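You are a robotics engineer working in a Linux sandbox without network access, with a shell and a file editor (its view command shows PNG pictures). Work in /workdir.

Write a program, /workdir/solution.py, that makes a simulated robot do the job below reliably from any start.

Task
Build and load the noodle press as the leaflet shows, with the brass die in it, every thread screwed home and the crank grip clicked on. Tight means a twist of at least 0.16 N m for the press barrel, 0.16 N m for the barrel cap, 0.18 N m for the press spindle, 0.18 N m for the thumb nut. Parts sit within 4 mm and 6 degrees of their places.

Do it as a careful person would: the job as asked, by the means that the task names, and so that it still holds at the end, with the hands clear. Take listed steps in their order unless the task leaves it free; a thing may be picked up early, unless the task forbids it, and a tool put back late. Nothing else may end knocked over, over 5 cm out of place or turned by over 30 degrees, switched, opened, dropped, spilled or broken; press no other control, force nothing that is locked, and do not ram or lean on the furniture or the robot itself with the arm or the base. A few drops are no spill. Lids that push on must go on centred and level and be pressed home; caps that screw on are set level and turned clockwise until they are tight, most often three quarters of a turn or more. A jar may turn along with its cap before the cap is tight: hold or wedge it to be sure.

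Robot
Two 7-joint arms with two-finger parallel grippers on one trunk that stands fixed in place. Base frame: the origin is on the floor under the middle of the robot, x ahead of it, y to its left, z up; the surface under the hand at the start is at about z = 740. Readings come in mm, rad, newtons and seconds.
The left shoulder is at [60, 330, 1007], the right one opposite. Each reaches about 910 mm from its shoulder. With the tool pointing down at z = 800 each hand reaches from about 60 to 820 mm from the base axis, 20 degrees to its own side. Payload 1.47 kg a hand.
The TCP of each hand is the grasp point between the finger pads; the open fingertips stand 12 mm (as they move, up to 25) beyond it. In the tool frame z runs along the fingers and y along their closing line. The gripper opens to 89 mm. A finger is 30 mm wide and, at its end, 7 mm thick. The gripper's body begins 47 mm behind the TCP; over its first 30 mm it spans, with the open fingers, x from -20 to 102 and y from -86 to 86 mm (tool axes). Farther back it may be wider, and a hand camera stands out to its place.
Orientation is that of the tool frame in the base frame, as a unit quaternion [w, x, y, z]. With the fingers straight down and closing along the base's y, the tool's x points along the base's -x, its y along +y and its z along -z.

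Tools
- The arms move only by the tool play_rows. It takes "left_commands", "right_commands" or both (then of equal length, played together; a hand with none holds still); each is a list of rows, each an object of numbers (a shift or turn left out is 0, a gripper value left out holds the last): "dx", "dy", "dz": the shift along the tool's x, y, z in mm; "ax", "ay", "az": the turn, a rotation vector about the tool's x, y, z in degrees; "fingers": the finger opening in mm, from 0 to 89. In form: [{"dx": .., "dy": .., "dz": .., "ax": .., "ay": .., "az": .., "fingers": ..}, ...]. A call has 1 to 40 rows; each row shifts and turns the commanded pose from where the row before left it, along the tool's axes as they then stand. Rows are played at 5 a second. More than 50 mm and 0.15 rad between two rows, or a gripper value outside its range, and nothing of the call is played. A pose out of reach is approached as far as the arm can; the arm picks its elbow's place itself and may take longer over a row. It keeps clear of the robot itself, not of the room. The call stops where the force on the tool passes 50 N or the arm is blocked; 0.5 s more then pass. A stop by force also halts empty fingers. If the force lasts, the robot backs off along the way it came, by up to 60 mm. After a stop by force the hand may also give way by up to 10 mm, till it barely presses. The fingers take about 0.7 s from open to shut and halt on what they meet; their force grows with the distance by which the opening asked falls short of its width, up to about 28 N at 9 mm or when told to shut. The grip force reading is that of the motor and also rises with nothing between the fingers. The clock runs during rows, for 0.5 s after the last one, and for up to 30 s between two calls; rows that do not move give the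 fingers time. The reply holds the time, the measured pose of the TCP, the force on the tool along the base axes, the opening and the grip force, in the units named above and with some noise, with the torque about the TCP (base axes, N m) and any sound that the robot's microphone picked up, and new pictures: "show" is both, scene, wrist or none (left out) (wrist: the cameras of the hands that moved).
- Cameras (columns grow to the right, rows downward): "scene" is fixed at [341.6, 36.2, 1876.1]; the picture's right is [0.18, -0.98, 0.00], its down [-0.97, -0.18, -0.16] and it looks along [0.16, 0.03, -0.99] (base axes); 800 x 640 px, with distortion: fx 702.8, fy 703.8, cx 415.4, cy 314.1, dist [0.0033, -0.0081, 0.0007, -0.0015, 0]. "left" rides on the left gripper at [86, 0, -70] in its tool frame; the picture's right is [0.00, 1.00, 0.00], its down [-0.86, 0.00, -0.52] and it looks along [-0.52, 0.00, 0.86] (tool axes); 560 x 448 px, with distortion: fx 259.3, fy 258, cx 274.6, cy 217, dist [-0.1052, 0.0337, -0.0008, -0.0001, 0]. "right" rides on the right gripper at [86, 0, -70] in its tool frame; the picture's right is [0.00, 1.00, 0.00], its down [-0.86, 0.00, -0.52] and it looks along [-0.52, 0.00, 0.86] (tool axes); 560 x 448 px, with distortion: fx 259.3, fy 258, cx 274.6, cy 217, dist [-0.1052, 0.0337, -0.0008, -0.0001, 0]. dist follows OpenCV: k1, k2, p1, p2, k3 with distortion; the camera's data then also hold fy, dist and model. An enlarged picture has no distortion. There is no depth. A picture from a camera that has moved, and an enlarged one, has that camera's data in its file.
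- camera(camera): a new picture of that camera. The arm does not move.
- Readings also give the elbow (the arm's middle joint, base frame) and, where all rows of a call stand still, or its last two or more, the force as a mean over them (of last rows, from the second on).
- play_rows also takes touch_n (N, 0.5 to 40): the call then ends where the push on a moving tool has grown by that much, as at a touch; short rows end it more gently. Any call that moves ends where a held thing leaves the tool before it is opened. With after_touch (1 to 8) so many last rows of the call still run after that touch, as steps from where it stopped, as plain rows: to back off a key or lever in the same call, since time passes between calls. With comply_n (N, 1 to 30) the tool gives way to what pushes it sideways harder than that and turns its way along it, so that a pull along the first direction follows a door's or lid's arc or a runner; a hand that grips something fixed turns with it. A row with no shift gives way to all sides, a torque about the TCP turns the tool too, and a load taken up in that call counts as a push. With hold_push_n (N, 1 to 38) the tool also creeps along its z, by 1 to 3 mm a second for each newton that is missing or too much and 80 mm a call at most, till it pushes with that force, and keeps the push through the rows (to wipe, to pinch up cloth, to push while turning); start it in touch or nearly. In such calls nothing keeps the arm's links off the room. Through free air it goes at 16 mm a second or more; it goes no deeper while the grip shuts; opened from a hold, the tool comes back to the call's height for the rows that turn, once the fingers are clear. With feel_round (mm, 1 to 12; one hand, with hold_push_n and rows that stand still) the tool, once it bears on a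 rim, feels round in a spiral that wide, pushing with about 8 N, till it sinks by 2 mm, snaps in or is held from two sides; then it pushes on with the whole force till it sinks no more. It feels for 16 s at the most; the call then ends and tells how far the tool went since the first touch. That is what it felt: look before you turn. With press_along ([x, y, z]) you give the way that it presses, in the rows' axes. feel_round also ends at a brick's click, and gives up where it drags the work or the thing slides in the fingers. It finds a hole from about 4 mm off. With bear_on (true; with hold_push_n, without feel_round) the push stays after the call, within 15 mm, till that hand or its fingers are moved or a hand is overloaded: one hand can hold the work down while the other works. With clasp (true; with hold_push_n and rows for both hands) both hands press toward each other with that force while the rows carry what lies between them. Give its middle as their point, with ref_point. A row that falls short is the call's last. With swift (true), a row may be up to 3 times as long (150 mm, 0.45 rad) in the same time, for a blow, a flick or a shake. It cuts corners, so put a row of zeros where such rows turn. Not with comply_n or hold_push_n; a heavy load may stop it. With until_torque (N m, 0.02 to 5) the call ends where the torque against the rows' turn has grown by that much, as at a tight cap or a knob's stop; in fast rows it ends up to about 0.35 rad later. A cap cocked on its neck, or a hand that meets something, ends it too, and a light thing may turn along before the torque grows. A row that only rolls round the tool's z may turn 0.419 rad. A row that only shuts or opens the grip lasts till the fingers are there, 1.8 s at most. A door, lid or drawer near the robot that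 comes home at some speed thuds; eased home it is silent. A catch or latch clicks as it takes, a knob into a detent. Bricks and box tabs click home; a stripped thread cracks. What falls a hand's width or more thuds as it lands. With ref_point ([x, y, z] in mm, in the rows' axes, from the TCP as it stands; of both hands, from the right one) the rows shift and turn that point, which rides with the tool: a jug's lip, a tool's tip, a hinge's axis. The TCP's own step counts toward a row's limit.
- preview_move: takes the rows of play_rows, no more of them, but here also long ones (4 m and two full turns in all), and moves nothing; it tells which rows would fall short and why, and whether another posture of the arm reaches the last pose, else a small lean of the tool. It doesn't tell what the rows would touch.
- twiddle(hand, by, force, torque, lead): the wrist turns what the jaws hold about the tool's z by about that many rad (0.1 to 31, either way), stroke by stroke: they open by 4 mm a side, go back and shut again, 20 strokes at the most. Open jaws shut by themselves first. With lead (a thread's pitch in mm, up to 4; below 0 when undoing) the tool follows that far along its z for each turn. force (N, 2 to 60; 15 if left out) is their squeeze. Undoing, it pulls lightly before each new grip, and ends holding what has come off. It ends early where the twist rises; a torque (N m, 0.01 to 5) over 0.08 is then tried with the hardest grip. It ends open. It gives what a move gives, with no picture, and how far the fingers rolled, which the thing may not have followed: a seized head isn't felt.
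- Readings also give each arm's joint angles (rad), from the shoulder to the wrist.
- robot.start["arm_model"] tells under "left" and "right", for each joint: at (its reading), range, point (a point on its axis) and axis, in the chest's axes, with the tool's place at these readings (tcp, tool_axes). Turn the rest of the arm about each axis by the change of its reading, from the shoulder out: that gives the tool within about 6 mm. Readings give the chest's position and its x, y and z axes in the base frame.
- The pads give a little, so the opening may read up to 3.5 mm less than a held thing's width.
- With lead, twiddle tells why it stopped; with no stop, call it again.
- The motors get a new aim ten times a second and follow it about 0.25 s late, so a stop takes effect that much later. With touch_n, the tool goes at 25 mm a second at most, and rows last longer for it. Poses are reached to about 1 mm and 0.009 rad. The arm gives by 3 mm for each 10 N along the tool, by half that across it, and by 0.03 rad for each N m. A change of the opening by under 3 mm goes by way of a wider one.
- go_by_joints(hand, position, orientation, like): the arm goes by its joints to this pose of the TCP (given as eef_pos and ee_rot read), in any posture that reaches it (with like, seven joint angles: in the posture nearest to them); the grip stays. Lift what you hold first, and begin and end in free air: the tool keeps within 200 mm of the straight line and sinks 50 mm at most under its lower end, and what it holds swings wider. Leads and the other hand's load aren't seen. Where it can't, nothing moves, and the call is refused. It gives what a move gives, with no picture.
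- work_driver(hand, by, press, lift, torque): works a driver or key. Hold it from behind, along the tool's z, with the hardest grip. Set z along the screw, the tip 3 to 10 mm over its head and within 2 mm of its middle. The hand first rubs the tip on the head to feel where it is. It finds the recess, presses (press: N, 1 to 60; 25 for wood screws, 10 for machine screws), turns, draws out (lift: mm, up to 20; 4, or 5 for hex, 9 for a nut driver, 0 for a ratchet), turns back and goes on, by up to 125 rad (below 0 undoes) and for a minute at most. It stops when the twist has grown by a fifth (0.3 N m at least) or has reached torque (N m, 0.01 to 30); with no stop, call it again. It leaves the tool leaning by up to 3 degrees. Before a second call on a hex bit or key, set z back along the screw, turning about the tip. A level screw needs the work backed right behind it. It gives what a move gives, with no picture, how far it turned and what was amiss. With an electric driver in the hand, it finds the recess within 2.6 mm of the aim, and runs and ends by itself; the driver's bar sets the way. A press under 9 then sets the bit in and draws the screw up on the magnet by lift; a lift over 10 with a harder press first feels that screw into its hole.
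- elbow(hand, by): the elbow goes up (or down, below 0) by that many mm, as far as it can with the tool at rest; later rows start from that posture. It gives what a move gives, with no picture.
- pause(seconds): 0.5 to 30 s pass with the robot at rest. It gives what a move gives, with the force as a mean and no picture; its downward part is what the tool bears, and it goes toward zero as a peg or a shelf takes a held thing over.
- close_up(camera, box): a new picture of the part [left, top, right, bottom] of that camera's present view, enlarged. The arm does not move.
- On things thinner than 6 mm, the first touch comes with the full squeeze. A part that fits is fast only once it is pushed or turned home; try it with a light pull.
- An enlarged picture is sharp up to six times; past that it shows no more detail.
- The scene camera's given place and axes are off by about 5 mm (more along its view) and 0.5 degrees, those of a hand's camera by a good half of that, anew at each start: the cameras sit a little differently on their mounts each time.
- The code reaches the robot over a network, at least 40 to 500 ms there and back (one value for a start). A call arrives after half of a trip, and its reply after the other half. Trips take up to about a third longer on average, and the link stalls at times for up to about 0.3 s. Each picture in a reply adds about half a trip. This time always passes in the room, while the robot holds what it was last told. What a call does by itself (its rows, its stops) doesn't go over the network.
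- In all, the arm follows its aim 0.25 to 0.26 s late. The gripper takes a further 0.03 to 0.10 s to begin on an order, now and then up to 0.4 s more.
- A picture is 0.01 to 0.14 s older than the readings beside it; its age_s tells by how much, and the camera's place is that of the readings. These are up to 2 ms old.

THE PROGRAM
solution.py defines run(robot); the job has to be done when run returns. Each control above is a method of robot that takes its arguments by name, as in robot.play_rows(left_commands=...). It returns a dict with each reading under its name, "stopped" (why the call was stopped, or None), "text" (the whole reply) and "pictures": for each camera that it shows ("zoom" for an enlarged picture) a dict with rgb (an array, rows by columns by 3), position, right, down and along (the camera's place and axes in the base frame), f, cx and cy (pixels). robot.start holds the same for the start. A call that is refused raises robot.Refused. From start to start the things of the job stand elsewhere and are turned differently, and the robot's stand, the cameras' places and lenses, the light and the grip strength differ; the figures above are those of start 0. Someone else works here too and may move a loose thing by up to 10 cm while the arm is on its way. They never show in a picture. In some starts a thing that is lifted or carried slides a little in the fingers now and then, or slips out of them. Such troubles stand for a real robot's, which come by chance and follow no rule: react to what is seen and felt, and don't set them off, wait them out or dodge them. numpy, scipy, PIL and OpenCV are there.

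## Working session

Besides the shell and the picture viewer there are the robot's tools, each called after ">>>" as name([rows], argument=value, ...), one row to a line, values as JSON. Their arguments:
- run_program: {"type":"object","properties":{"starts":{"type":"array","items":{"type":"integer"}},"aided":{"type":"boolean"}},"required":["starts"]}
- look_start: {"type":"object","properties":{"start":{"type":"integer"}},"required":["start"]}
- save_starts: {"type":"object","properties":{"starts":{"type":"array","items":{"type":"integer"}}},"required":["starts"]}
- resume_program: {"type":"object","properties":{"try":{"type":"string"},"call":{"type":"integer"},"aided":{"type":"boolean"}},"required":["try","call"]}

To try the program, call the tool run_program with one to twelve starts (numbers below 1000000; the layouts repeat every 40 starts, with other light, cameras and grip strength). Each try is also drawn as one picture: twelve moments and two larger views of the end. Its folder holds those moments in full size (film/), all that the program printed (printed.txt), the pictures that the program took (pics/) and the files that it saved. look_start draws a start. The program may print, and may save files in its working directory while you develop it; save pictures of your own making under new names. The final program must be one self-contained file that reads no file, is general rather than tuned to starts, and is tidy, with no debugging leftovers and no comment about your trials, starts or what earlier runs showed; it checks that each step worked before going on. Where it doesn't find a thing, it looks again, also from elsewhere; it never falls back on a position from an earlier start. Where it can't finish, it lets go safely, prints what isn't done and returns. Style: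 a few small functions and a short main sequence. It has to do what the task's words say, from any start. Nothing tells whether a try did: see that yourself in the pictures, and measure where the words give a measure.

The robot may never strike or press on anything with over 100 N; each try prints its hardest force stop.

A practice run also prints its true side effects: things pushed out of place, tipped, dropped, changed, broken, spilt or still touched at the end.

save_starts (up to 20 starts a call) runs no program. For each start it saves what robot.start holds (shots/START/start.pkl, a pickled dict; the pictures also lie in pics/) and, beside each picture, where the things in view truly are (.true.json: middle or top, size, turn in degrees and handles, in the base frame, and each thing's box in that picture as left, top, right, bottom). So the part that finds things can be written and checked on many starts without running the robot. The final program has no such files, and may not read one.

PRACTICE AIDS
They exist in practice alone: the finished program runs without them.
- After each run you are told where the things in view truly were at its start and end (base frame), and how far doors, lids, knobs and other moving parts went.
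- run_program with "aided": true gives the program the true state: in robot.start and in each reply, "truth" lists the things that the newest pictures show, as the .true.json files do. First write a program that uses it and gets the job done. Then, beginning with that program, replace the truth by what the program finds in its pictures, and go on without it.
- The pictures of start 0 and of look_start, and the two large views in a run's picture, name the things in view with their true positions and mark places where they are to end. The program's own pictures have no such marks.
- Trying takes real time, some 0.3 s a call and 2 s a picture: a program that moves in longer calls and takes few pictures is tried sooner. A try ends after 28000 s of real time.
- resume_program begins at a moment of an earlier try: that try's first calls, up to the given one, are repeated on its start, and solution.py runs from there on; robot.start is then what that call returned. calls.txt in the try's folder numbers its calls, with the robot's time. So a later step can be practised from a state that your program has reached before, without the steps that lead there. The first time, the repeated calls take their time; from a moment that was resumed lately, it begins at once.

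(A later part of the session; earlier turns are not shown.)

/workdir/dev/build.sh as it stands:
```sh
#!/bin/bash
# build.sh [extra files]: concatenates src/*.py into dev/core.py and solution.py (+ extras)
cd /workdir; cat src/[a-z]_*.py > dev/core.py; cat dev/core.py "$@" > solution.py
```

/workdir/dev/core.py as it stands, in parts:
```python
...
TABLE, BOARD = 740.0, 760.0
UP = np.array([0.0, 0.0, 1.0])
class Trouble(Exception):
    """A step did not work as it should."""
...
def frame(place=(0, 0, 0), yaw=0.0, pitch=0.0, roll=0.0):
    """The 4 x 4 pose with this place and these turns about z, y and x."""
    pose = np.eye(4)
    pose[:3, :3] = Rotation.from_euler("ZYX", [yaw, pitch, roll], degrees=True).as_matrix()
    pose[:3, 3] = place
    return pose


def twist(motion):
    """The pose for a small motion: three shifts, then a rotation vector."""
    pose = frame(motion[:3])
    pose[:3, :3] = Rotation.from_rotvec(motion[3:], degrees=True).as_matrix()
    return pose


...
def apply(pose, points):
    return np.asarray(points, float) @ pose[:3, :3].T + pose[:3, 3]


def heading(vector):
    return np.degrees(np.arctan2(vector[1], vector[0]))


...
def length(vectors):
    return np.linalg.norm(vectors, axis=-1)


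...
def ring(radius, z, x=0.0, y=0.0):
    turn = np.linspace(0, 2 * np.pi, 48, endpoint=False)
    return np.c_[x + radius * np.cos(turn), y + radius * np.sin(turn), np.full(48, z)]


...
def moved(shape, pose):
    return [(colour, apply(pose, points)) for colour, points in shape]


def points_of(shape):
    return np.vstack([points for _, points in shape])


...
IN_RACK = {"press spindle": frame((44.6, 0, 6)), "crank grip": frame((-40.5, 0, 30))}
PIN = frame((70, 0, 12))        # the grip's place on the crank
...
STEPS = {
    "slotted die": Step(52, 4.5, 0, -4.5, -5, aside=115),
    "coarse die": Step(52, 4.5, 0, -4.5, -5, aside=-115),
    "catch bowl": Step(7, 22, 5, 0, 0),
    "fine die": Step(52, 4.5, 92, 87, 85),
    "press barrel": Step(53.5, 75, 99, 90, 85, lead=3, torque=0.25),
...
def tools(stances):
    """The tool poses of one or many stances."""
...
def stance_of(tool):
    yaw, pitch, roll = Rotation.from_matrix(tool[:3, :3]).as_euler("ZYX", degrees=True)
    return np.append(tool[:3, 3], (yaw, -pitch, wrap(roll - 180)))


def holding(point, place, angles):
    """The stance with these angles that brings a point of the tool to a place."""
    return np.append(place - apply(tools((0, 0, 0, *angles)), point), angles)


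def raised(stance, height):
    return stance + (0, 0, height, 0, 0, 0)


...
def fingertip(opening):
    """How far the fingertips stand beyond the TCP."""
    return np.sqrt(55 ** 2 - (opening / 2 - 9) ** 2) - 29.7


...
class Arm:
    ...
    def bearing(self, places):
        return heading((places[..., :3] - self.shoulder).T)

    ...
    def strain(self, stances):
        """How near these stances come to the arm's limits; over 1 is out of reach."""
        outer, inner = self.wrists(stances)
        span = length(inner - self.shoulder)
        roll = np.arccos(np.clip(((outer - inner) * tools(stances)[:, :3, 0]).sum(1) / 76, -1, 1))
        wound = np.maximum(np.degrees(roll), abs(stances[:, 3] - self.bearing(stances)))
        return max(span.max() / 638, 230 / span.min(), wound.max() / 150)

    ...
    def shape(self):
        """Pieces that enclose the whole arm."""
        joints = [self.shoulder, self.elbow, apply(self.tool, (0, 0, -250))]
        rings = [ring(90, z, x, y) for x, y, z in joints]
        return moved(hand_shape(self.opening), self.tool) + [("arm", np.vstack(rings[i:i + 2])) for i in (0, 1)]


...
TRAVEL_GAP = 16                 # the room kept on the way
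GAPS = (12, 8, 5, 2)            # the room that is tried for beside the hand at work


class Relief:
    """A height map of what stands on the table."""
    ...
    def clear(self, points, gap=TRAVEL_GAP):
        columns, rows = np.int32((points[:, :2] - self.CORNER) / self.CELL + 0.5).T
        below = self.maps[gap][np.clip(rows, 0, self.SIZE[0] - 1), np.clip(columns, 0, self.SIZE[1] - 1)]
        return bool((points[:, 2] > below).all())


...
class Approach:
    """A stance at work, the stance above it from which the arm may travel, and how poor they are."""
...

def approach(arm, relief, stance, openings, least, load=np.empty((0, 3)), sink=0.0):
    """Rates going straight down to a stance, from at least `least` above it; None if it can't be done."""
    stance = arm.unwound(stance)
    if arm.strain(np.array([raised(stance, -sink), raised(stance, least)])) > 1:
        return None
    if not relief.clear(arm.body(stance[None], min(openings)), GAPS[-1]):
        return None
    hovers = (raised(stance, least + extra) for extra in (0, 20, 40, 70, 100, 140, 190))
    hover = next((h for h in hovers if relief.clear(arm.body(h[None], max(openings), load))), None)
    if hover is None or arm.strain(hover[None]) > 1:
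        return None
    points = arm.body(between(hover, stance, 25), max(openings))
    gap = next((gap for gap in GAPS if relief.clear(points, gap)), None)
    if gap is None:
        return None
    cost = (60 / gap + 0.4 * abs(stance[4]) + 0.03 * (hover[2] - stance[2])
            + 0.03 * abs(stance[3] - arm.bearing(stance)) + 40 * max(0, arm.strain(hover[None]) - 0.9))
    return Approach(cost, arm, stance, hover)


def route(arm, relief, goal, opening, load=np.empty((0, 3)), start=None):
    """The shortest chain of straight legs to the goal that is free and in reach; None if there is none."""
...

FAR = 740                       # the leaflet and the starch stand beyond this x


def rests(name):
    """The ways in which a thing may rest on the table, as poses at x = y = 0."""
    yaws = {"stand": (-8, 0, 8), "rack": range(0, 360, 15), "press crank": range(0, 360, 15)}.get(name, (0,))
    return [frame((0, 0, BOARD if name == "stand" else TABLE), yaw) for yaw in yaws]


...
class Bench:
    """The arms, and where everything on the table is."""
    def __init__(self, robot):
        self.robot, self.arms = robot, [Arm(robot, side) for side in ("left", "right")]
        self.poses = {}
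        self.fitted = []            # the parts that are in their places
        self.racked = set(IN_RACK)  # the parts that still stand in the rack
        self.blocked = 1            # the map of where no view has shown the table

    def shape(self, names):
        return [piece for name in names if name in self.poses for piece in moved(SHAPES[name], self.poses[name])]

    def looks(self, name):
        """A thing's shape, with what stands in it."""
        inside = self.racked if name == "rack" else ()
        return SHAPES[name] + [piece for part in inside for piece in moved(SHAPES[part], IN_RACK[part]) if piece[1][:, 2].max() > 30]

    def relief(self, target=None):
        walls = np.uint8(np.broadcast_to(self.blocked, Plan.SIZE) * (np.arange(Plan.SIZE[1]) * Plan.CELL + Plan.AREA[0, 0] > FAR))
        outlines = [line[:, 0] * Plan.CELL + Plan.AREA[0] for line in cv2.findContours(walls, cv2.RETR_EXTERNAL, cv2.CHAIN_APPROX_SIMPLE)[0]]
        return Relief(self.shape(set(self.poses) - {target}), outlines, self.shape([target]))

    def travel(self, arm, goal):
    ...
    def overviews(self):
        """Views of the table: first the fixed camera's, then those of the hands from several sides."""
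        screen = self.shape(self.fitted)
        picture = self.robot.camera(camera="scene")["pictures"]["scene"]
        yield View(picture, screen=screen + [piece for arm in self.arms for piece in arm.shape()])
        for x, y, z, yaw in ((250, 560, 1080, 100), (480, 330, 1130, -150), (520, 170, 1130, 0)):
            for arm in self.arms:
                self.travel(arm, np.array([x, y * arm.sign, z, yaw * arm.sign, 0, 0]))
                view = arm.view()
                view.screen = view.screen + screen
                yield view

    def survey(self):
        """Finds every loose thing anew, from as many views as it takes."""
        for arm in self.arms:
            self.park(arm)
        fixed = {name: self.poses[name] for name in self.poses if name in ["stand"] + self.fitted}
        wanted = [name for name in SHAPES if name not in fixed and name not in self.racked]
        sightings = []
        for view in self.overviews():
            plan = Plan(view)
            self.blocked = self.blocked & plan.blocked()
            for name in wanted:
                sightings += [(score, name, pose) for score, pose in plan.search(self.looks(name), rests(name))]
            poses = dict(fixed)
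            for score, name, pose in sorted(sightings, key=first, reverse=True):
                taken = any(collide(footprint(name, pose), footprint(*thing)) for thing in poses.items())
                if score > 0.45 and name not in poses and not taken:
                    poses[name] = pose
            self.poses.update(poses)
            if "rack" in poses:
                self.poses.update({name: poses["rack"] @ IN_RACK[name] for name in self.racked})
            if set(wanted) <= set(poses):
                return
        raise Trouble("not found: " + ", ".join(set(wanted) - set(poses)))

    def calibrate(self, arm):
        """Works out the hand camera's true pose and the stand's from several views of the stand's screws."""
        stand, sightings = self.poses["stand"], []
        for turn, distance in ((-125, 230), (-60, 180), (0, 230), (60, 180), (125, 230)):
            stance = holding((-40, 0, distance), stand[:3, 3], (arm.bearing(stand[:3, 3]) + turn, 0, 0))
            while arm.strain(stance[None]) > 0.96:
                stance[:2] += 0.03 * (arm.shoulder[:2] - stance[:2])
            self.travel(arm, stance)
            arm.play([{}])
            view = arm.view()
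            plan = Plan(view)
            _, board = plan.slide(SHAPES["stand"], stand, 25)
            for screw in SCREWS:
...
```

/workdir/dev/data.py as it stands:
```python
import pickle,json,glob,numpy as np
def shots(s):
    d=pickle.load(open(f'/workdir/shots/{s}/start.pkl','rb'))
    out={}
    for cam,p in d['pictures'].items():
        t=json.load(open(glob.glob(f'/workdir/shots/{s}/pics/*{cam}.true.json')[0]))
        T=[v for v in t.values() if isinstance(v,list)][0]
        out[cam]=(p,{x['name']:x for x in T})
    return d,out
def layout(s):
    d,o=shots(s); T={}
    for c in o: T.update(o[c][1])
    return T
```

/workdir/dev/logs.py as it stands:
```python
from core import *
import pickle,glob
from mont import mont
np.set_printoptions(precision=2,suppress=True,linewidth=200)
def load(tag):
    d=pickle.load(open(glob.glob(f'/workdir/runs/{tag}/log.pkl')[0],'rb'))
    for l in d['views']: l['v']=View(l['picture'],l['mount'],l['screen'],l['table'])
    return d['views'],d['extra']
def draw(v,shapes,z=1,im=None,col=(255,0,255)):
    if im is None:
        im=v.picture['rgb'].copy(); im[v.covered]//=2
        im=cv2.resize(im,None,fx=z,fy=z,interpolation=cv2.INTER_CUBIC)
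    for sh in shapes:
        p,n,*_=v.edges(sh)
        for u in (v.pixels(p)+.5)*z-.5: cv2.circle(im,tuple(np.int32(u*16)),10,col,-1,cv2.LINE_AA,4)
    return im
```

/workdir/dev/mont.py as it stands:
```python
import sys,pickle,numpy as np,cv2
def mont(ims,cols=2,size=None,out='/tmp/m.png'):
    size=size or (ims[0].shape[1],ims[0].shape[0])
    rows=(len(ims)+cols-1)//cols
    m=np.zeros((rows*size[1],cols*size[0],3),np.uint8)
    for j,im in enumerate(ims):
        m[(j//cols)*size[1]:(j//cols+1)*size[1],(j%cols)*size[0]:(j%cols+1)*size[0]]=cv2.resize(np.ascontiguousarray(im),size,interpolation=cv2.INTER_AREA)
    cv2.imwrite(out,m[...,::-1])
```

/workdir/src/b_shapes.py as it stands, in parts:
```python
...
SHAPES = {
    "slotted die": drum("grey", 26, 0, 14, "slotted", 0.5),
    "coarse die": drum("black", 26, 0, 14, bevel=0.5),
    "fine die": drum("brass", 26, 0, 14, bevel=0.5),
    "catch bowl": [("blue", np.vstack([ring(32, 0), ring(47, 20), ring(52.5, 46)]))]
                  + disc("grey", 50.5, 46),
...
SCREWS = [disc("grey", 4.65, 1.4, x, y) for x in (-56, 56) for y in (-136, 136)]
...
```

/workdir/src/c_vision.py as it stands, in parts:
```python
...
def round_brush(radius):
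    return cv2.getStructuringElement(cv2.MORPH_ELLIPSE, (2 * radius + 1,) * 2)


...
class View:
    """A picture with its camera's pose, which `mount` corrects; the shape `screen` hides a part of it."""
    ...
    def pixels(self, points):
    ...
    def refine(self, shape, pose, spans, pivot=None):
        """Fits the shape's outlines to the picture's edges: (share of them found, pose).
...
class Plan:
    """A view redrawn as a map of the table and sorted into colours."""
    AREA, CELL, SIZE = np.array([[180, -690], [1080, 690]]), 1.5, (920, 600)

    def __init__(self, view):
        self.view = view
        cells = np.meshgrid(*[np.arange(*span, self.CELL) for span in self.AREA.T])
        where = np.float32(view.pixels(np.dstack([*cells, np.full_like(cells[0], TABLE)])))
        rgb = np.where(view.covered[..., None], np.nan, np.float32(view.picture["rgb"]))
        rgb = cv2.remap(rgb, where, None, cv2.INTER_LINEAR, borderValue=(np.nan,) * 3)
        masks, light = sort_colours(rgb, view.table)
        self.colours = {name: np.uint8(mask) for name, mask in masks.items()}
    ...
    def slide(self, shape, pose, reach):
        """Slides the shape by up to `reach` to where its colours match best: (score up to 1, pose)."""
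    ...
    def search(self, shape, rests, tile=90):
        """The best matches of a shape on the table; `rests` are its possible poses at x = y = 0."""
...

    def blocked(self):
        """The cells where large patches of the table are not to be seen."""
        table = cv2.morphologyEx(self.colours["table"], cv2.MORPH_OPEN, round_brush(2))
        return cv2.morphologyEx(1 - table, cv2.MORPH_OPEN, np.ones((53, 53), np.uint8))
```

View /tmp/m.png

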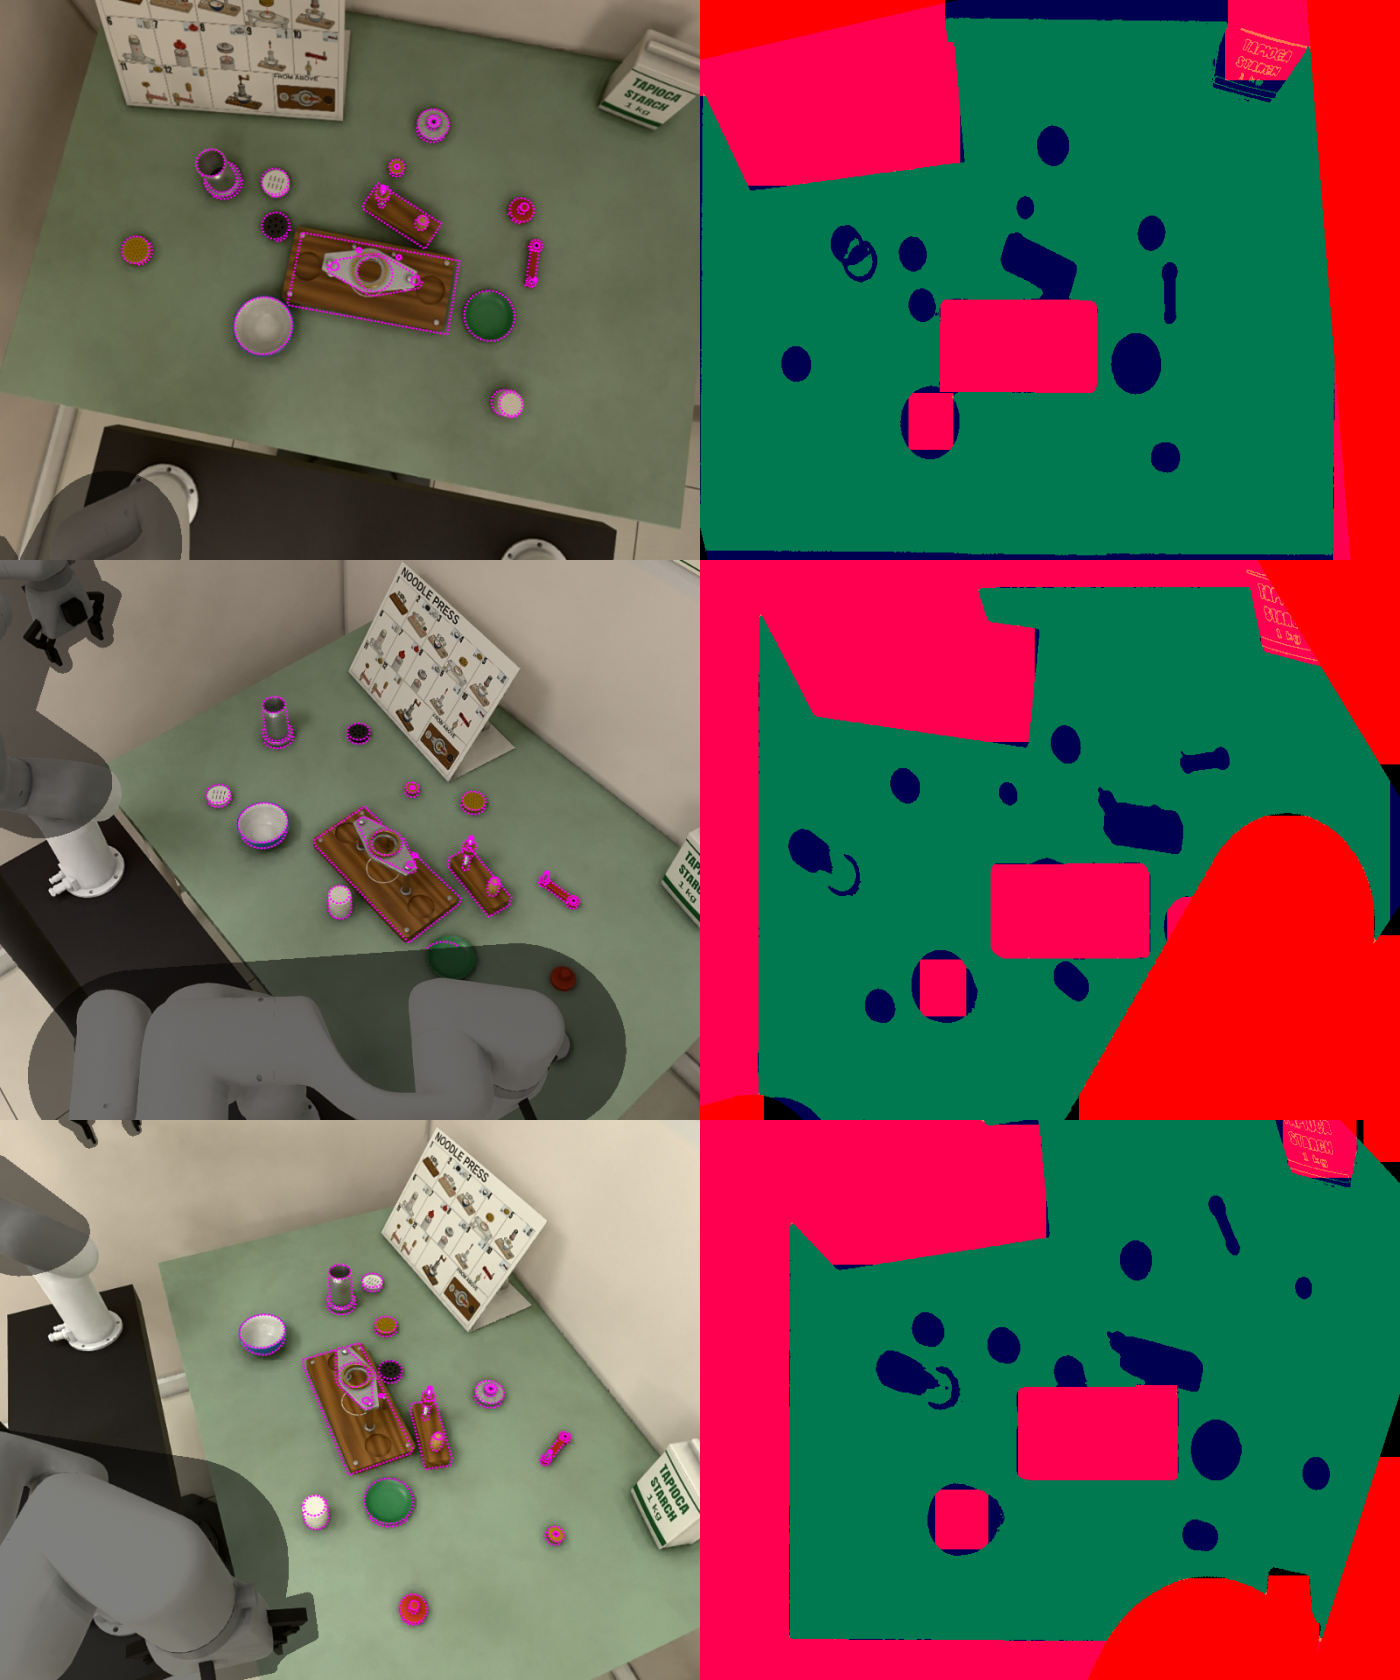

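```bash
cd /workdir/dev; cat > tcal2.py <<'E'
from logs import *
import sys
for tag in sys.argv[1:]:
    V,P=load(tag); C=[l['v'] for l in V if l['by'][-2]=='calibrate']
    for k,views in enumerate((C[:5],C[5:10])):
        stand=frame(np.round(P['stand'][:3,3]/5)*5); S=[];ims=[]
        for v in views:
            v.pose=v.given.copy(); plan=Plan(v); _,board=plan.slide(SHAPES['stand'],stand,25); qs=[];sh=[]
            for m in SCREWS:
                q,R=plan.slide(m,board,12); q2,P2=v.refine(m,R,(2,2,0,0,0,0)); c=points_of(m).mean(0); qs+=[q,q2]; sh.append(moved(m,P2))
                if q>.2 and q2>.5: S.append((v,c,v.pixels(apply(P2,c))))
            ims.append(draw(v,sh))
        def res(t,free):
            out=[t[:6]*np.repeat([.02,.2],3),t[9:]*(.01 if free else 100)]
            for v,c,u in S:
                v.pose=v.given@twist(t[:6]); X=apply(stand@frame((t[6],t[7],0),t[8]),c+np.sign(c)*t[9:12])
                out.append((v.pixels(X)-u)*length(X-v.pose[:3,3])/v.picture['f'])
            return np.concatenate(out)
        for free in (0,1):
            r=least_squares(res,np.zeros(12),loss='soft_l1',f_scale=.3,args=(free,))
            cov=np.linalg.inv(r.jac.T@r.jac)
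            print(tag,k,len(S),r.x,'res %.2f %.2f'%(np.median(abs(r.fun[9:])),abs(r.fun).max()))
            if not free: print('      sd',np.sqrt(np.diag(cov))[:9]*.25)
mont(ims,3)
E
python tcal2.py 015_start0 015_start10 015_start19
```

```text
015_start0 0 19 [-2.51 -0.   -5.58  0.16 -0.29 -0.05  0.23  0.08  0.15 -0.    0.   -0.  ] res 0.10 0.69
      sd [2.72 0.43 0.14 0.07 0.62 1.02 0.24 0.14 1.19]
015_start0 0 19 [-2.56 -2.3  -1.11  0.16 -0.29 -0.03  0.26  0.11  0.13 -0.17 -0.34 -4.28] res 0.09 0.70
015_start0 1 17 [ 2.94 -1.34  1.98 -0.11  0.4  -0.36 -0.74 -0.02  0.27  0.   -0.   -0.  ] res 0.09 0.59
      sd [2.8  0.45 0.15 0.08 0.65 1.08 0.07 0.07 1.26]
015_start0 1 17 [ 2.91 -1.71  2.31 -0.11  0.41 -0.37 -0.74 -0.02  0.28  0.07  0.15 -0.79] res 0.09 0.60
015_start10 0 18 [ 1.57  1.36 -0.98 -0.09  0.22 -0.4   0.18 -0.94  0.15  0.    0.   -0.  ] res 0.13 0.52
      sd [2.78 0.52 0.15 0.09 0.65 1.07 0.09 0.11 1.25]
015_start10 0 18 [ 1.57 -1.15  1.95 -0.09  0.22 -0.41  0.19 -0.96  0.17  0.28  0.68 -5.18] res 0.10 0.52
015_start10 1 18 [-1.3  -1.2   6.54 -0.41  0.11 -0.32 -0.66 -0.54  0.34 -0.    0.   -0.  ] res 0.18 0.40
      sd [2.69 0.48 0.14 0.08 0.64 1.04 0.08 0.07 1.22]
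015_start10 1 18 [-1.21 -2.27  9.49 -0.42  0.1  -0.3  -0.64 -0.54  0.32 -0.34 -0.71 -1.63] res 0.18 0.46
015_start19 0 17 [-2.1   0.02 -5.95 -0.49 -0.52  0.66 -0.7  -0.64 -0.21  0.   -0.   -0.  ] res 0.11 0.52
      sd [0.81 0.47 0.15 0.08 0.17 0.21 0.13 0.12 0.25]
015_start19 0 17 [-2.22 -2.11 -2.2  -0.49 -0.49  0.64 -0.72 -0.61 -0.17 -0.04 -0.12 -4.07] res 0.11 0.52
015_start19 1 17 [-1.04  4.58 -0.27 -0.23  0.16  0.36 -0.71  0.08 -0.23  0.   -0.   -0.  ] res 0.12 0.28
      sd [2.55 0.46 0.14 0.08 0.61 1.02 0.07 0.07 1.18]
015_start19 1 17 [-1.17  0.53  6.34 -0.23  0.18  0.33 -0.73  0.09 -0.2   0.04  0.04 -7.86] res 0.10 0.27
```

View /tmp/m.png

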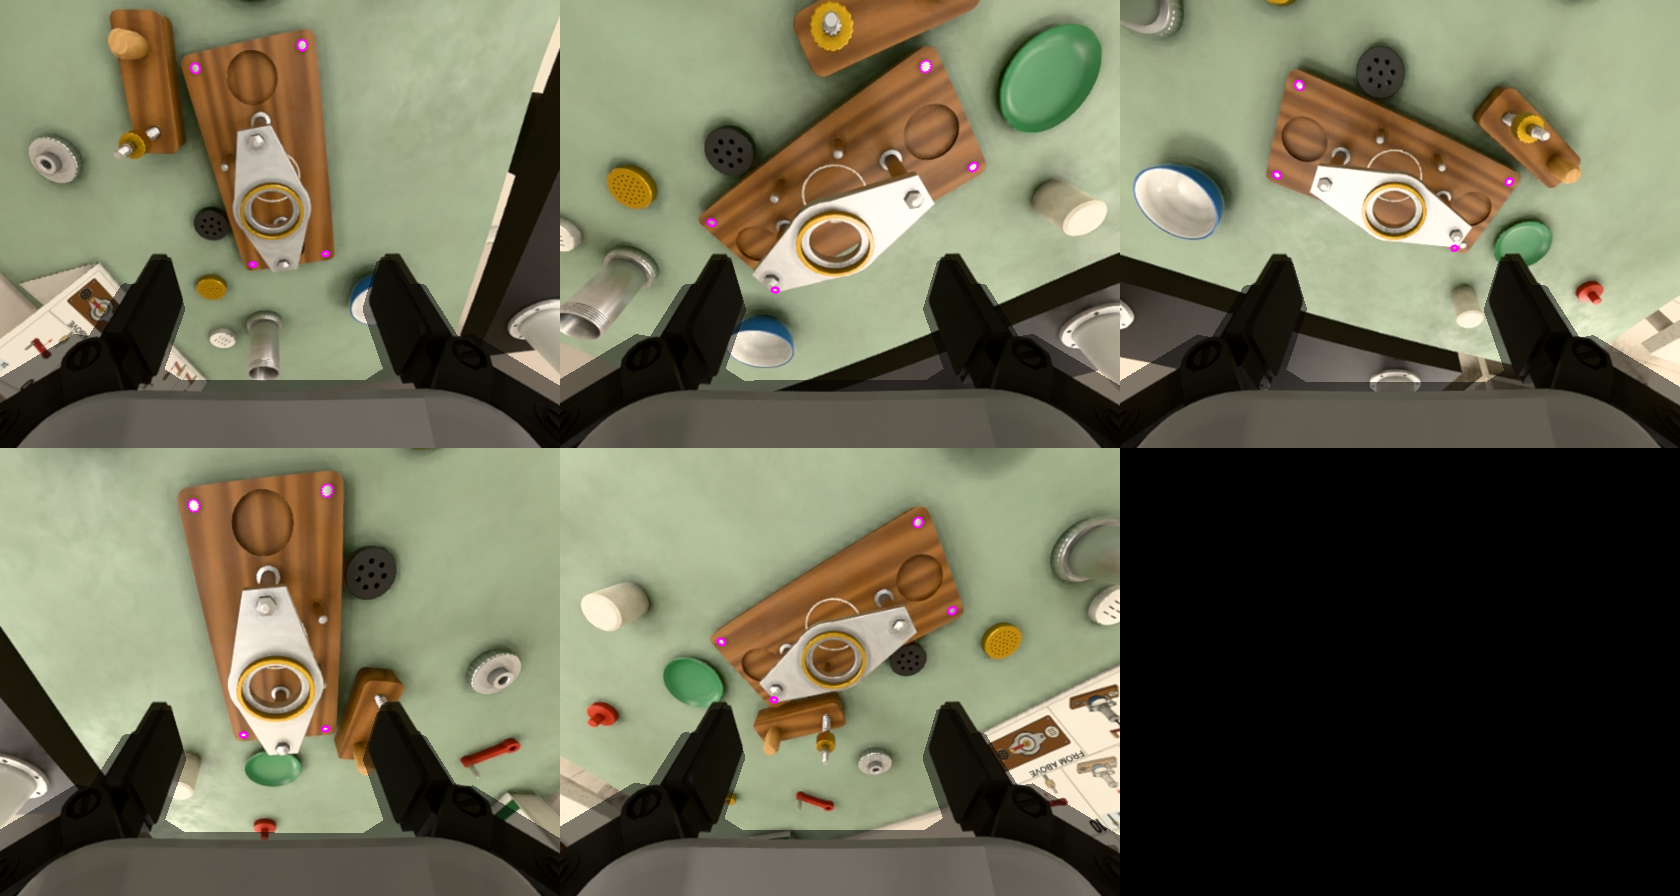

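```bash
cd /workdir; python - <<'E'
p='src/c_vision.py'; s=open(p).read()
s=s[:s.index('    def blocked(self')]+'''    def blocked(self):
        """The cells where large patches of the table are not to be seen."""
        other = 1 - cv2.morphologyEx(self.colours["table"], cv2.MORPH_OPEN, round_brush(2))
        large = cv2.morphologyEx(other, cv2.MORPH_OPEN, np.ones((53, 53), np.uint8))
        for _ in range(30):
            large = cv2.dilate(large, None) & other
        return large


'''
s=s.replace('''    AREA, CELL, SIZE = np.array([[180, -690], [1080, 690]]), 1.5, (920, 600)
''','''    AREA, CELL = np.array([[180, -690], [1080, 690]]), 1.5
''')
open(p,'w').write(s)

p='src/f_bench.py'; s=open(p).read()
s=s.replace('''        walls = np.uint8(np.broadcast_to(self.blocked, Plan.SIZE) * (np.arange(Plan.SIZE[1]) * Plan.CELL + Plan.AREA[0, 0] > FAR))
        outlines = [line[:, 0] * Plan.CELL + Plan.AREA[0] for line in cv2.findContours(walls, cv2.RETR_EXTERNAL, cv2.CHAIN_APPROX_SIMPLE)[0]]
        return Relief(self.shape(set(self.poses) - {target}), outlines, self.shape([target]))
''','''        """The height map of all but the things in `without`; a hand may come close to the target."""
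        outlines, _ = cv2.findContours(self.walls, cv2.RETR_EXTERNAL, cv2.CHAIN_APPROX_SIMPLE)
        walls = [outline[:, 0] * Plan.CELL + Plan.AREA[0] for outline in outlines]
        return Relief(self.shape(set(self.poses) - {target, *without}), walls, self.shape([target]))
''').replace('def relief(self, target=None):','def relief(self, target=None, without=()):')
s=s.replace('''        self.blocked = 1            # the map of where no view has shown the table
''','''        x, _ = np.meshgrid(*[np.arange(*span, Plan.CELL) for span in Plan.AREA.T])
        self.walls = np.uint8(x > FAR)  # where something tall may stand
''').replace("self.blocked = self.blocked & plan.blocked()","self.walls &= plan.blocked()")
s=s.replace("((250, 560, 1080, 100), (480, 330, 1130, -150), (520, 170, 1130, 0))","((250, 560, 1080, 100), (470, 380, 1120, -125), (480, 170, 1130, 0))")
s=s.replace('''        for turn, distance in ((-125, 230), (-60, 180), (0, 230), (60, 180), (125, 230)):
            stance = holding((-40, 0, distance), stand[:3, 3],''','''        for turn, *point in ((-125, -30, 70, 230), (-60, -20, -70, 170), (0, -40, 0, 230), (60, -20, 70, 170), (125, -30, -70, 230)):
            stance = holding(point, stand[:3, 3],''')
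s=s.replace('''            poses = dict(fixed)
''','''            poses, doubt = dict(fixed), False
''').replace('''                    poses[name] = pose
''','''                    poses[name], doubt = pose, doubt or score < SURE.get(name, 0.7)
''').replace('''            if set(wanted) <= set(poses):
                return
        raise Trouble("not found: " + ", ".join(set(wanted) - set(poses)))
''','''            if set(wanted) <= set(poses) and not doubt:
                return
        if not set(wanted) <= set(self.poses):
            raise Trouble("not found: " + ", ".join(set(wanted) - set(self.poses)))

    def update(self, view):
        """Corrects the places of the loose things that a view shows well."""
        plan = Plan(view)
        for name in set(self.poses) - {"stand", *self.fitted, *self.racked}:
            score, pose = plan.slide(self.looks(name), self.poses[name], 22)
            if score > SURE.get(name, 0.7) - 0.15:
                self.poses[name] = pose
        self.poses.update({name: self.poses["rack"] @ IN_RACK[name] for name in self.racked})
''')
s=s.replace('''FAR = 740                       # the leaflet and the starch stand beyond this x
''','''FAR = 740                       # the leaflet and the starch stand beyond this x
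SURE = {"stand": 0.55, "rack": 0.55, "press crank": 0.55, "catch bowl": 0.6, "press barrel": 0.6}
''')
open(p,'w').write(s)
E
cat > src/g_grasp.py <<'E'
# ---------------------------------------------------------------- choosing grasps

ALL_ROUND = range(0, 360, 15)
ENTRY = frame((-105, 0, 16))    # from here the bowl is carried in under the bridge


def holds(name):
    """The ways to hold a part, as its poses in the tool's frame."""
    step = STEPS[name]
    if name == "catch bowl":
        stances = [holding((0, 0, 1), (-51.5, 0, 46), (yaw, 0, lean)) for yaw, lean in ((-90, 13), (90, -13))]
    else:
        stances = []
        for tilt, yaw in itertools.product((0, 15, -15, 30, 45), (0, 180) if name == "press crank" else (0,)):
            back = np.clip(0.3 * tilt, -8, 8)
            height = step.bite + (15 - abs(back)) * np.sin(np.radians(abs(tilt)))
            stances.append(holding((-back, 0, fingertip(step.width)), height * UP, (yaw, tilt, 0)))
    return np.linalg.inv(tools(np.array(stances)))


def best_approach(arm, relief, name, held, pose, turns, lift):
    """The best approach that has a part, held so, at a pose or that pose turned about its own axis."""
    width, load = STEPS[name].width, apply(held, points_of(SHAPES[name])[::4])
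    options = [approach(arm, relief, stance_of(pose @ frame(yaw=turn) @ np.linalg.inv(held)),
                        (width + 4, width + SLACK), lift, load) for turn in turns]
    return min(filter(None, options), key=cost, default=None)


def pick_approach(bench, arm, relief, name, held):
    pose, step = bench.poses[name], STEPS[name]
    lift = max(points_of(moved(SHAPES[name], pose))[:, 2].max() - pose[2, 3] - step.bite, 0) + 20
    return best_approach(arm, relief, name, held, pose, (0,) if name == "press crank" else ALL_ROUND, lift)


def seat(bench, arm, name, height):
    """A part's pose over its place, with its foot at a height over the board."""
    if name == "crank grip":
        return frame((*(bench.poses["press crank"] @ PIN)[:2, 3], BOARD + height))
    return arm.stand @ frame((0, STEPS[name].aside, height), -90 if name == "press crank" else 0)


def place_approach(bench, arm, relief, name, held, spot=None):
    """The approach to a part's place on the press, or else to a spot on the table."""
    step = STEPS[name]
    if spot is not None:
        return best_approach(arm, relief, name, held, spot, ALL_ROUND, 20)
    if name == "catch bowl":
        entry = arm.stand @ ENTRY
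        free = relief.clear(apply(entry, [ring(radius, 0) for radius in (15, 30, 45)]).reshape(-1, 3), GAPS[0])
        return best_approach(arm, relief, name, held, entry, (0,), 10) if free else None
    pose = seat(bench, arm, name, step.rest + 2)
    return best_approach(arm, relief, name, held, pose, (0,) if name == "press crank" else ALL_ROUND, step.rim - step.rest + 13)


def choose(bench, name, spot=None, without=()):
    """The best (approach, hold) for taking a part such that it can then be put down; None if there is none."""
    taking, putting = bench.relief(name, without), bench.relief(None, (name, *without))
    best, choice = np.inf, None
    for held, arm in itertools.product(holds(name), bench.arms):
        if 0.8 * np.degrees(np.arccos(-held[2, 2].clip(-1))) + 10 > best + 1:
            continue
        pick = pick_approach(bench, arm, taking, name, held)
        place = pick and place_approach(bench, arm, putting, name, held, spot)
        if place and pick.cost + place.cost < best:
            best, choice = pick.cost + place.cost, (pick, held)
    return choice


E
python - <<'E'
p='/workdir/src/e_plan.py'; s=open(p).read()
s=s.replace('''GAPS = (12, 8, 5, 2)            # the room that is tried for beside the hand at work
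''','''GAPS = (12, 8, 5, 2)            # the room that is tried for beside the hand at work
SLACK = 12                      # by how much the fingers are opened wider than a part
''')
s=s.replace('''def approach(arm, relief, stance, openings, least, load=np.empty((0, 3)), sink=0.0):''','''def cost(option):
    return option.cost


def approach(arm, relief, stance, openings, least, load=np.empty((0, 3))):''').replace("np.array([raised(stance, -sink), raised(stance, least)])","np.array([stance, raised(stance, least)])")
s=s.replace('''    cost = (60 / gap + 0.4 * abs(stance[4]) + 0.03 * (hover[2] - stance[2])
            + 0.03 * abs(stance[3] - arm.bearing(stance)) + 40 * max(0, arm.strain(hover[None]) - 0.9))
    return Approach(cost, arm, stance, hover)''','''    return Approach(60 / gap + 0.4 * abs(stance[4]) + 0.03 * (hover[2] - stance[2])
                    + 0.03 * abs(stance[3] - arm.bearing(stance)) + 40 * max(0, arm.strain(hover[None]) - 0.9),
                    arm, stance, hover)''')
open(p,'w').write(s)
E
bash dev/build.sh; cd dev; cat > tplan.py <<'E'
"""offline planning test on the true layouts"""
import sys,time,pickle,re
from core import *
from data import *
np.set_printoptions(precision=0,suppress=True,linewidth=200)
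class R: pass
def true_layout(s):
    L=layout(s); P={}
    extra=EXTRA.get(s,{})
    for n,t in L.items():
        c=t['centre']
        if n=='press crank': P[n]=frame((c[0],c[1],740),t['yaw'])@frame((-34,0,0))
        elif n=='dough saucer': P['saucer']=frame((c[0],c[1],740)); P['stand']=frame((c[0]+25,c[1]+230,760))
        elif n=='spindle rack': pass
        else: P[n]=frame((c[0],c[1],t['foot_top_z'][0]))
    if 'stand' not in P: P['stand']=frame((*extra,760)); P['saucer']=frame((extra[0]-25,extra[1]-230,740))
    a,b=P['press spindle'][:3,3],P['crank grip'][:3,3]
    P['rack']=frame((a[0],a[1],740),heading(a-b))@frame((-44.6,0,0))
    return P
EXTRA={7:(515,0)}
def bench_of(s):
    d,o=shots(s); r=R(); r.start=d; b=Bench(r)
    if s==17:
        pl=Plan(View(o['scene'][0])); q=max(pl.search(SHAPES['stand'],rests('stand')),key=first)[1]; EXTRA[17]=(515 if q[0,3]<540 else 565,round(q[1,3]/50)*50)
    b.poses=true_layout(s)
    for c in o: b.walls&=Plan(View(o[c][0])).blocked()
    for a in b.arms: a.stance=a.parking.copy(); a.stand=b.poses['stand']
    return b
if __name__=='__main__':
  for s in eval(sys.argv[1]):
    b=bench_of(s); t0=time.time(); out=[]
    for n,st in STEPS.items():
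        ch=choose(b,n)
        if ch:
            pick,held=ch; arm=pick.arm
            w1=route(arm,b.relief(),pick.hover,st.width+SLACK)
            del b.poses[n]; rel=b.relief(); place=place_approach(b,arm,rel,n,held)
            w2=route(arm,rel,place.hover,st.width,apply(held,points_of(SHAPES[n])[::4]),pick.hover)
            out.append(f"{n.split()[-1][:4]} {arm.side[0]}{pick.stance[4]:.0f}/{pick.cost:.0f}+{place.cost:.0f}"+('' if w1 else ' NOWAY1')+('' if w2 else ' NOWAY2'))
        else:
            rel=b.relief(n); pk=[a.side[0] for a in b.arms if any(pick_approach(b,a,rel,n,h) for h in holds(n))]
            rel=b.relief(None,(n,)); pl=[a.side[0] for a in b.arms if any(place_approach(b,a,rel,n,h) for h in holds(n))]
            out.append(f"**{n} FAIL at {b.poses[n][:2,3]} pick{pk} place{pl}**")
        b.poses[n]=seat(b,b.arms[0],n,st.seat); b.fitted.append(n); b.racked.discard(n)
    print(s,b.poses['stand'][:2,3],round(time.time()-t0),' | '.join(out),flush=True)
E
(python tplan.py "range(10)" > /tmp/a.txt 2>&1 &  python tplan.py "range(10,20)" > /tmp/b.txt 2>&1; wait); cat /tmp/a.txt /tmp/b.txt
```

```text
0 [515.  50.] 6 die l15/14+16 | die l-15/15+17 | **catch bowl FAIL at [391. 216.] pick[] place['l', 'r']** | die l-0/7+6 | barr l-0/10+6 | doug l-0/7+7 | pist r-0/7+7 | cap r45/26+24 | spin l-0/12+6 | cran r-0/7+14 | nut l15/17+12 | grip r15/16+15
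1 [515. -50.] 6 die l15/13+16 | die l-15/13+23 | **catch bowl FAIL at [371. 175.] pick[] place[]** | die l-0/7+6 | barr r-0/10+6 | doug r-0/7+7 | pist r15/15+13 | cap r-0/8+6 | spin r-0/12+6 | cran r-0/9+11 | nut r-0/9+7 | grip r15/15+15
2 [565. 100.] 6 die l-0/7+19 | die l-0/7+17 | **catch bowl FAIL at [413.  20.] pick[] place['l', 'r']** | die l-15/20+12 | barr l-0/10+6 | doug r15/13+14 | pist l-0/10+7 | cap l-0/6+6 | spin r15/16+14 | cran r30/22+24 | **thumb nut FAIL at [840.  75.] pick[] place['l', 'r']** | grip r15/13+17
3 [ 515. -100.] 7 die l-0/7+19 | die r-0/8+19 | **catch bowl FAIL at [413. 246.] pick[] place[]** | die l-0/8+6 | barr r-0/10+6 | doug r-0/7+7 | pist r-15/13+13 | cap r-0/6+6 | spin r-0/10+6 | **press crank FAIL at [ 779. -334.] pick[] place['l', 'r']** | nut r30/29+18 | grip r-0/10+7
4 [515.  50.] 5 die l15/13+16 | die l-15/14+17 | **catch bowl FAIL at [388. 207.] pick[] place['l', 'r']** | die l-0/7+6 | barr l-0/10+6 | doug l-0/9+7 | pist r-0/7+7 | cap r-0/6+6 | spin r15/18+12 | cran l15/13+17 | nut r-0/6+10 | grip r-0/9+9
5 [515. -50.] 6 die l15/13+16 | die r15/16+16 | **catch bowl FAIL at [517. 178.] pick[] place['l', 'r']** | die l-0/9+6 | barr l-0/10+6 | doug l15/14+13 | pist r-0/7+7 | cap r-0/6+6 | spin r-0/13+6 | **press crank FAIL at [705. -48.] pick[] place['l', 'r']** | **thumb nut FAIL at [795. -48.] pick[] place['l', 'r']** | grip r-0/9+7
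6 [ 515. -100.] 6 die l-0/7+19 | die r15/14+17 | **catch bowl FAIL at [353.  -5.] pick[] place['l', 'r']** | die l-0/7+6 | barr r-0/11+6 | doug l-0/7+10 | pist r-0/7+7 | cap r15/15+12 | spin r-0/9+6 | cran r-0/9+11 | nut r30/19+18 | grip r-0/7+7
7 [515.   0.] 5 die l-0/13+19 | die l-0/10+17 | **catch bowl FAIL at [602. 195.] pick[] place['l', 'r']** | die r15/16+12 | barr l-0/10+6 | doug r-0/7+7 | pist r-0/7+7 | cap r-0/9+6 | spin r-0/9+7 | cran r15/14+17 | nut l15/19+12 | grip r-0/7+8
8 [515. -50.] 6 die l15/14+16 | die l-15/13+23 | **catch bowl FAIL at [400. 144.] pick[] place['l', 'r']** | die r-0/9+6 | barr l-15/22+15 | doug r-0/7+7 | pist r-0/7+7 | cap r-15/19+13 | spin r-0/10+6 | cran r-0/11+12 | nut r-0/6+7 | grip r-0/7+7
9 [515.   0.] 6 die r-0/7+17 | die l-0/7+17 | **catch bowl FAIL at [562. 488.] pick[] place['l', 'r']** | die l-0/12+6 | barr l-0/10+6 | doug r30/21+19 | pist l-0/7+7 | cap r-0/6+6 | spin r-0/9+7 | **press crank FAIL at [717. -30.] pick[] place['l', 'r']** | nut r15/14+12 | grip r-0/7+8
10 [515. -50.] 6 die l-15/13+18 | die l15/14+24 | **catch bowl FAIL at [384. 182.] pick[] place[]** | die r30/19+18 | barr l-0/10+6 | doug r-0/7+7 | pist r-0/7+7 | cap r-0/7+6 | spin r-0/9+6 | cran r-0/13+11 | nut l-15/16+17 | grip r-0/7+7
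11 [565.   0.] 6 die l-15/18+17 | die l-0/7+19 | **catch bowl FAIL at [548. 215.] pick[] place[]** | die l15/14+12 | barr l-0/10+6 | doug r-0/8+9 | pist r-0/7+8 | cap r-0/6+7 | spin r15/17+12 | cran r-0/7+15 | nut r30/22+18 | grip r30/24+19
12 [565.   0.] 6 die l15/13+16 | die l-0/7+19 | **catch bowl FAIL at [559. 209.] pick[] place['l', 'r']** | die l-0/9+6 | barr l45/29+24 | doug r-0/7+9 | pist r15/14+13 | cap r-0/10+7 | spin r15/16+12 | cran r15/17+19 | nut r-0/7+10 | grip r-0/10+10
13 [515. -50.] 6 die l15/12+16 | die r15/12+16 | **catch bowl FAIL at [526. 176.] pick[] place['l', 'r']** | die r-0/10+6 | barr l-0/12+6 | doug r-0/7+7 | pist r-0/7+7 | cap l-0/10+6 | spin r-0/11+6 | **press crank FAIL at [ 787. -147.] pick[] place['l', 'r']** | nut r-0/6+7 | grip r-0/7+7
14 [515. -50.] 6 die l15/13+16 | die r15/13+16 | **catch bowl FAIL at [638. 330.] pick[] place['l', 'r']** | die l-0/10+6 | barr r15/19+12 | doug r-0/7+7 | pist r-0/7+7 | cap r-0/7+6 | spin r-0/9+6 | **press crank FAIL at [ 841. -163.] pick[] place['l', 'r']** | nut r-0/6+7 | grip r-0/7+7
15 [565.   0.] 6 die l-0/8+19 | die l-0/10+19 | **catch bowl FAIL at [429.  64.] pick[] place['l', 'r']** | die l-0/35+6 | barr l-0/10+6 | doug r30/24+19 | pist r-0/7+8 | cap r-0/7+7 | spin r-0/12+9 | **press crank FAIL at [ 797. -179.] pick[] place['l', 'r']** | nut r-0/6+10 | grip r-0/7+10
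16 [515.   0.] 6 die l-0/8+19 | die l-0/7+17 | **catch bowl FAIL at [388. 137.] pick[] place['l', 'r']** | die l-0/10+6 | barr r30/24+18 | doug l15/13+13 | pist r-0/7+7 | cap r-0/6+6 | spin r-0/12+7 | cran r-0/8+15 | nut r15/13+12 | grip r-0/7+8
17 [515.  50.] 6 die l15/13+16 | die l-15/24+17 | **catch bowl FAIL at [595. 289.] pick[] place[]** | die l15/13+12 | barr l-0/10+6 | doug l-0/7+7 | pist r15/13+13 | cap r-0/6+6 | spin l-0/12+6 | cran r-0/9+14 | nut r30/20+18 | grip r-0/7+9
18 [565. -50.] 5 die l15/13+16 | die r15/15+16 | **catch bowl FAIL at [405. 115.] pick[] place['l', 'r']** | die l-0/9+7 | barr l30/22+18 | doug r-0/8+7 | pist r-0/7+7 | cap r-0/6+6 | spin r-0/13+8 | **press crank FAIL at [ 897. -320.] pick[] place['l', 'r']** | nut l15/16+14 | grip r-0/8+9
19 [ 565. -100.] 5 die l-0/13+19 | die r-0/11+19 | **catch bowl FAIL at [426. 144.] pick[] place['l', 'r']** | die l-0/9+8 | barr l-0/10+10 | doug r-0/8+7 | pist r-0/7+7 | cap r30/20+18 | spin r-0/11+7 | **press crank FAIL at [ 931. -330.] pick[] place['l', 'r']** | nut r15/15+12 | grip r-0/7+8
```

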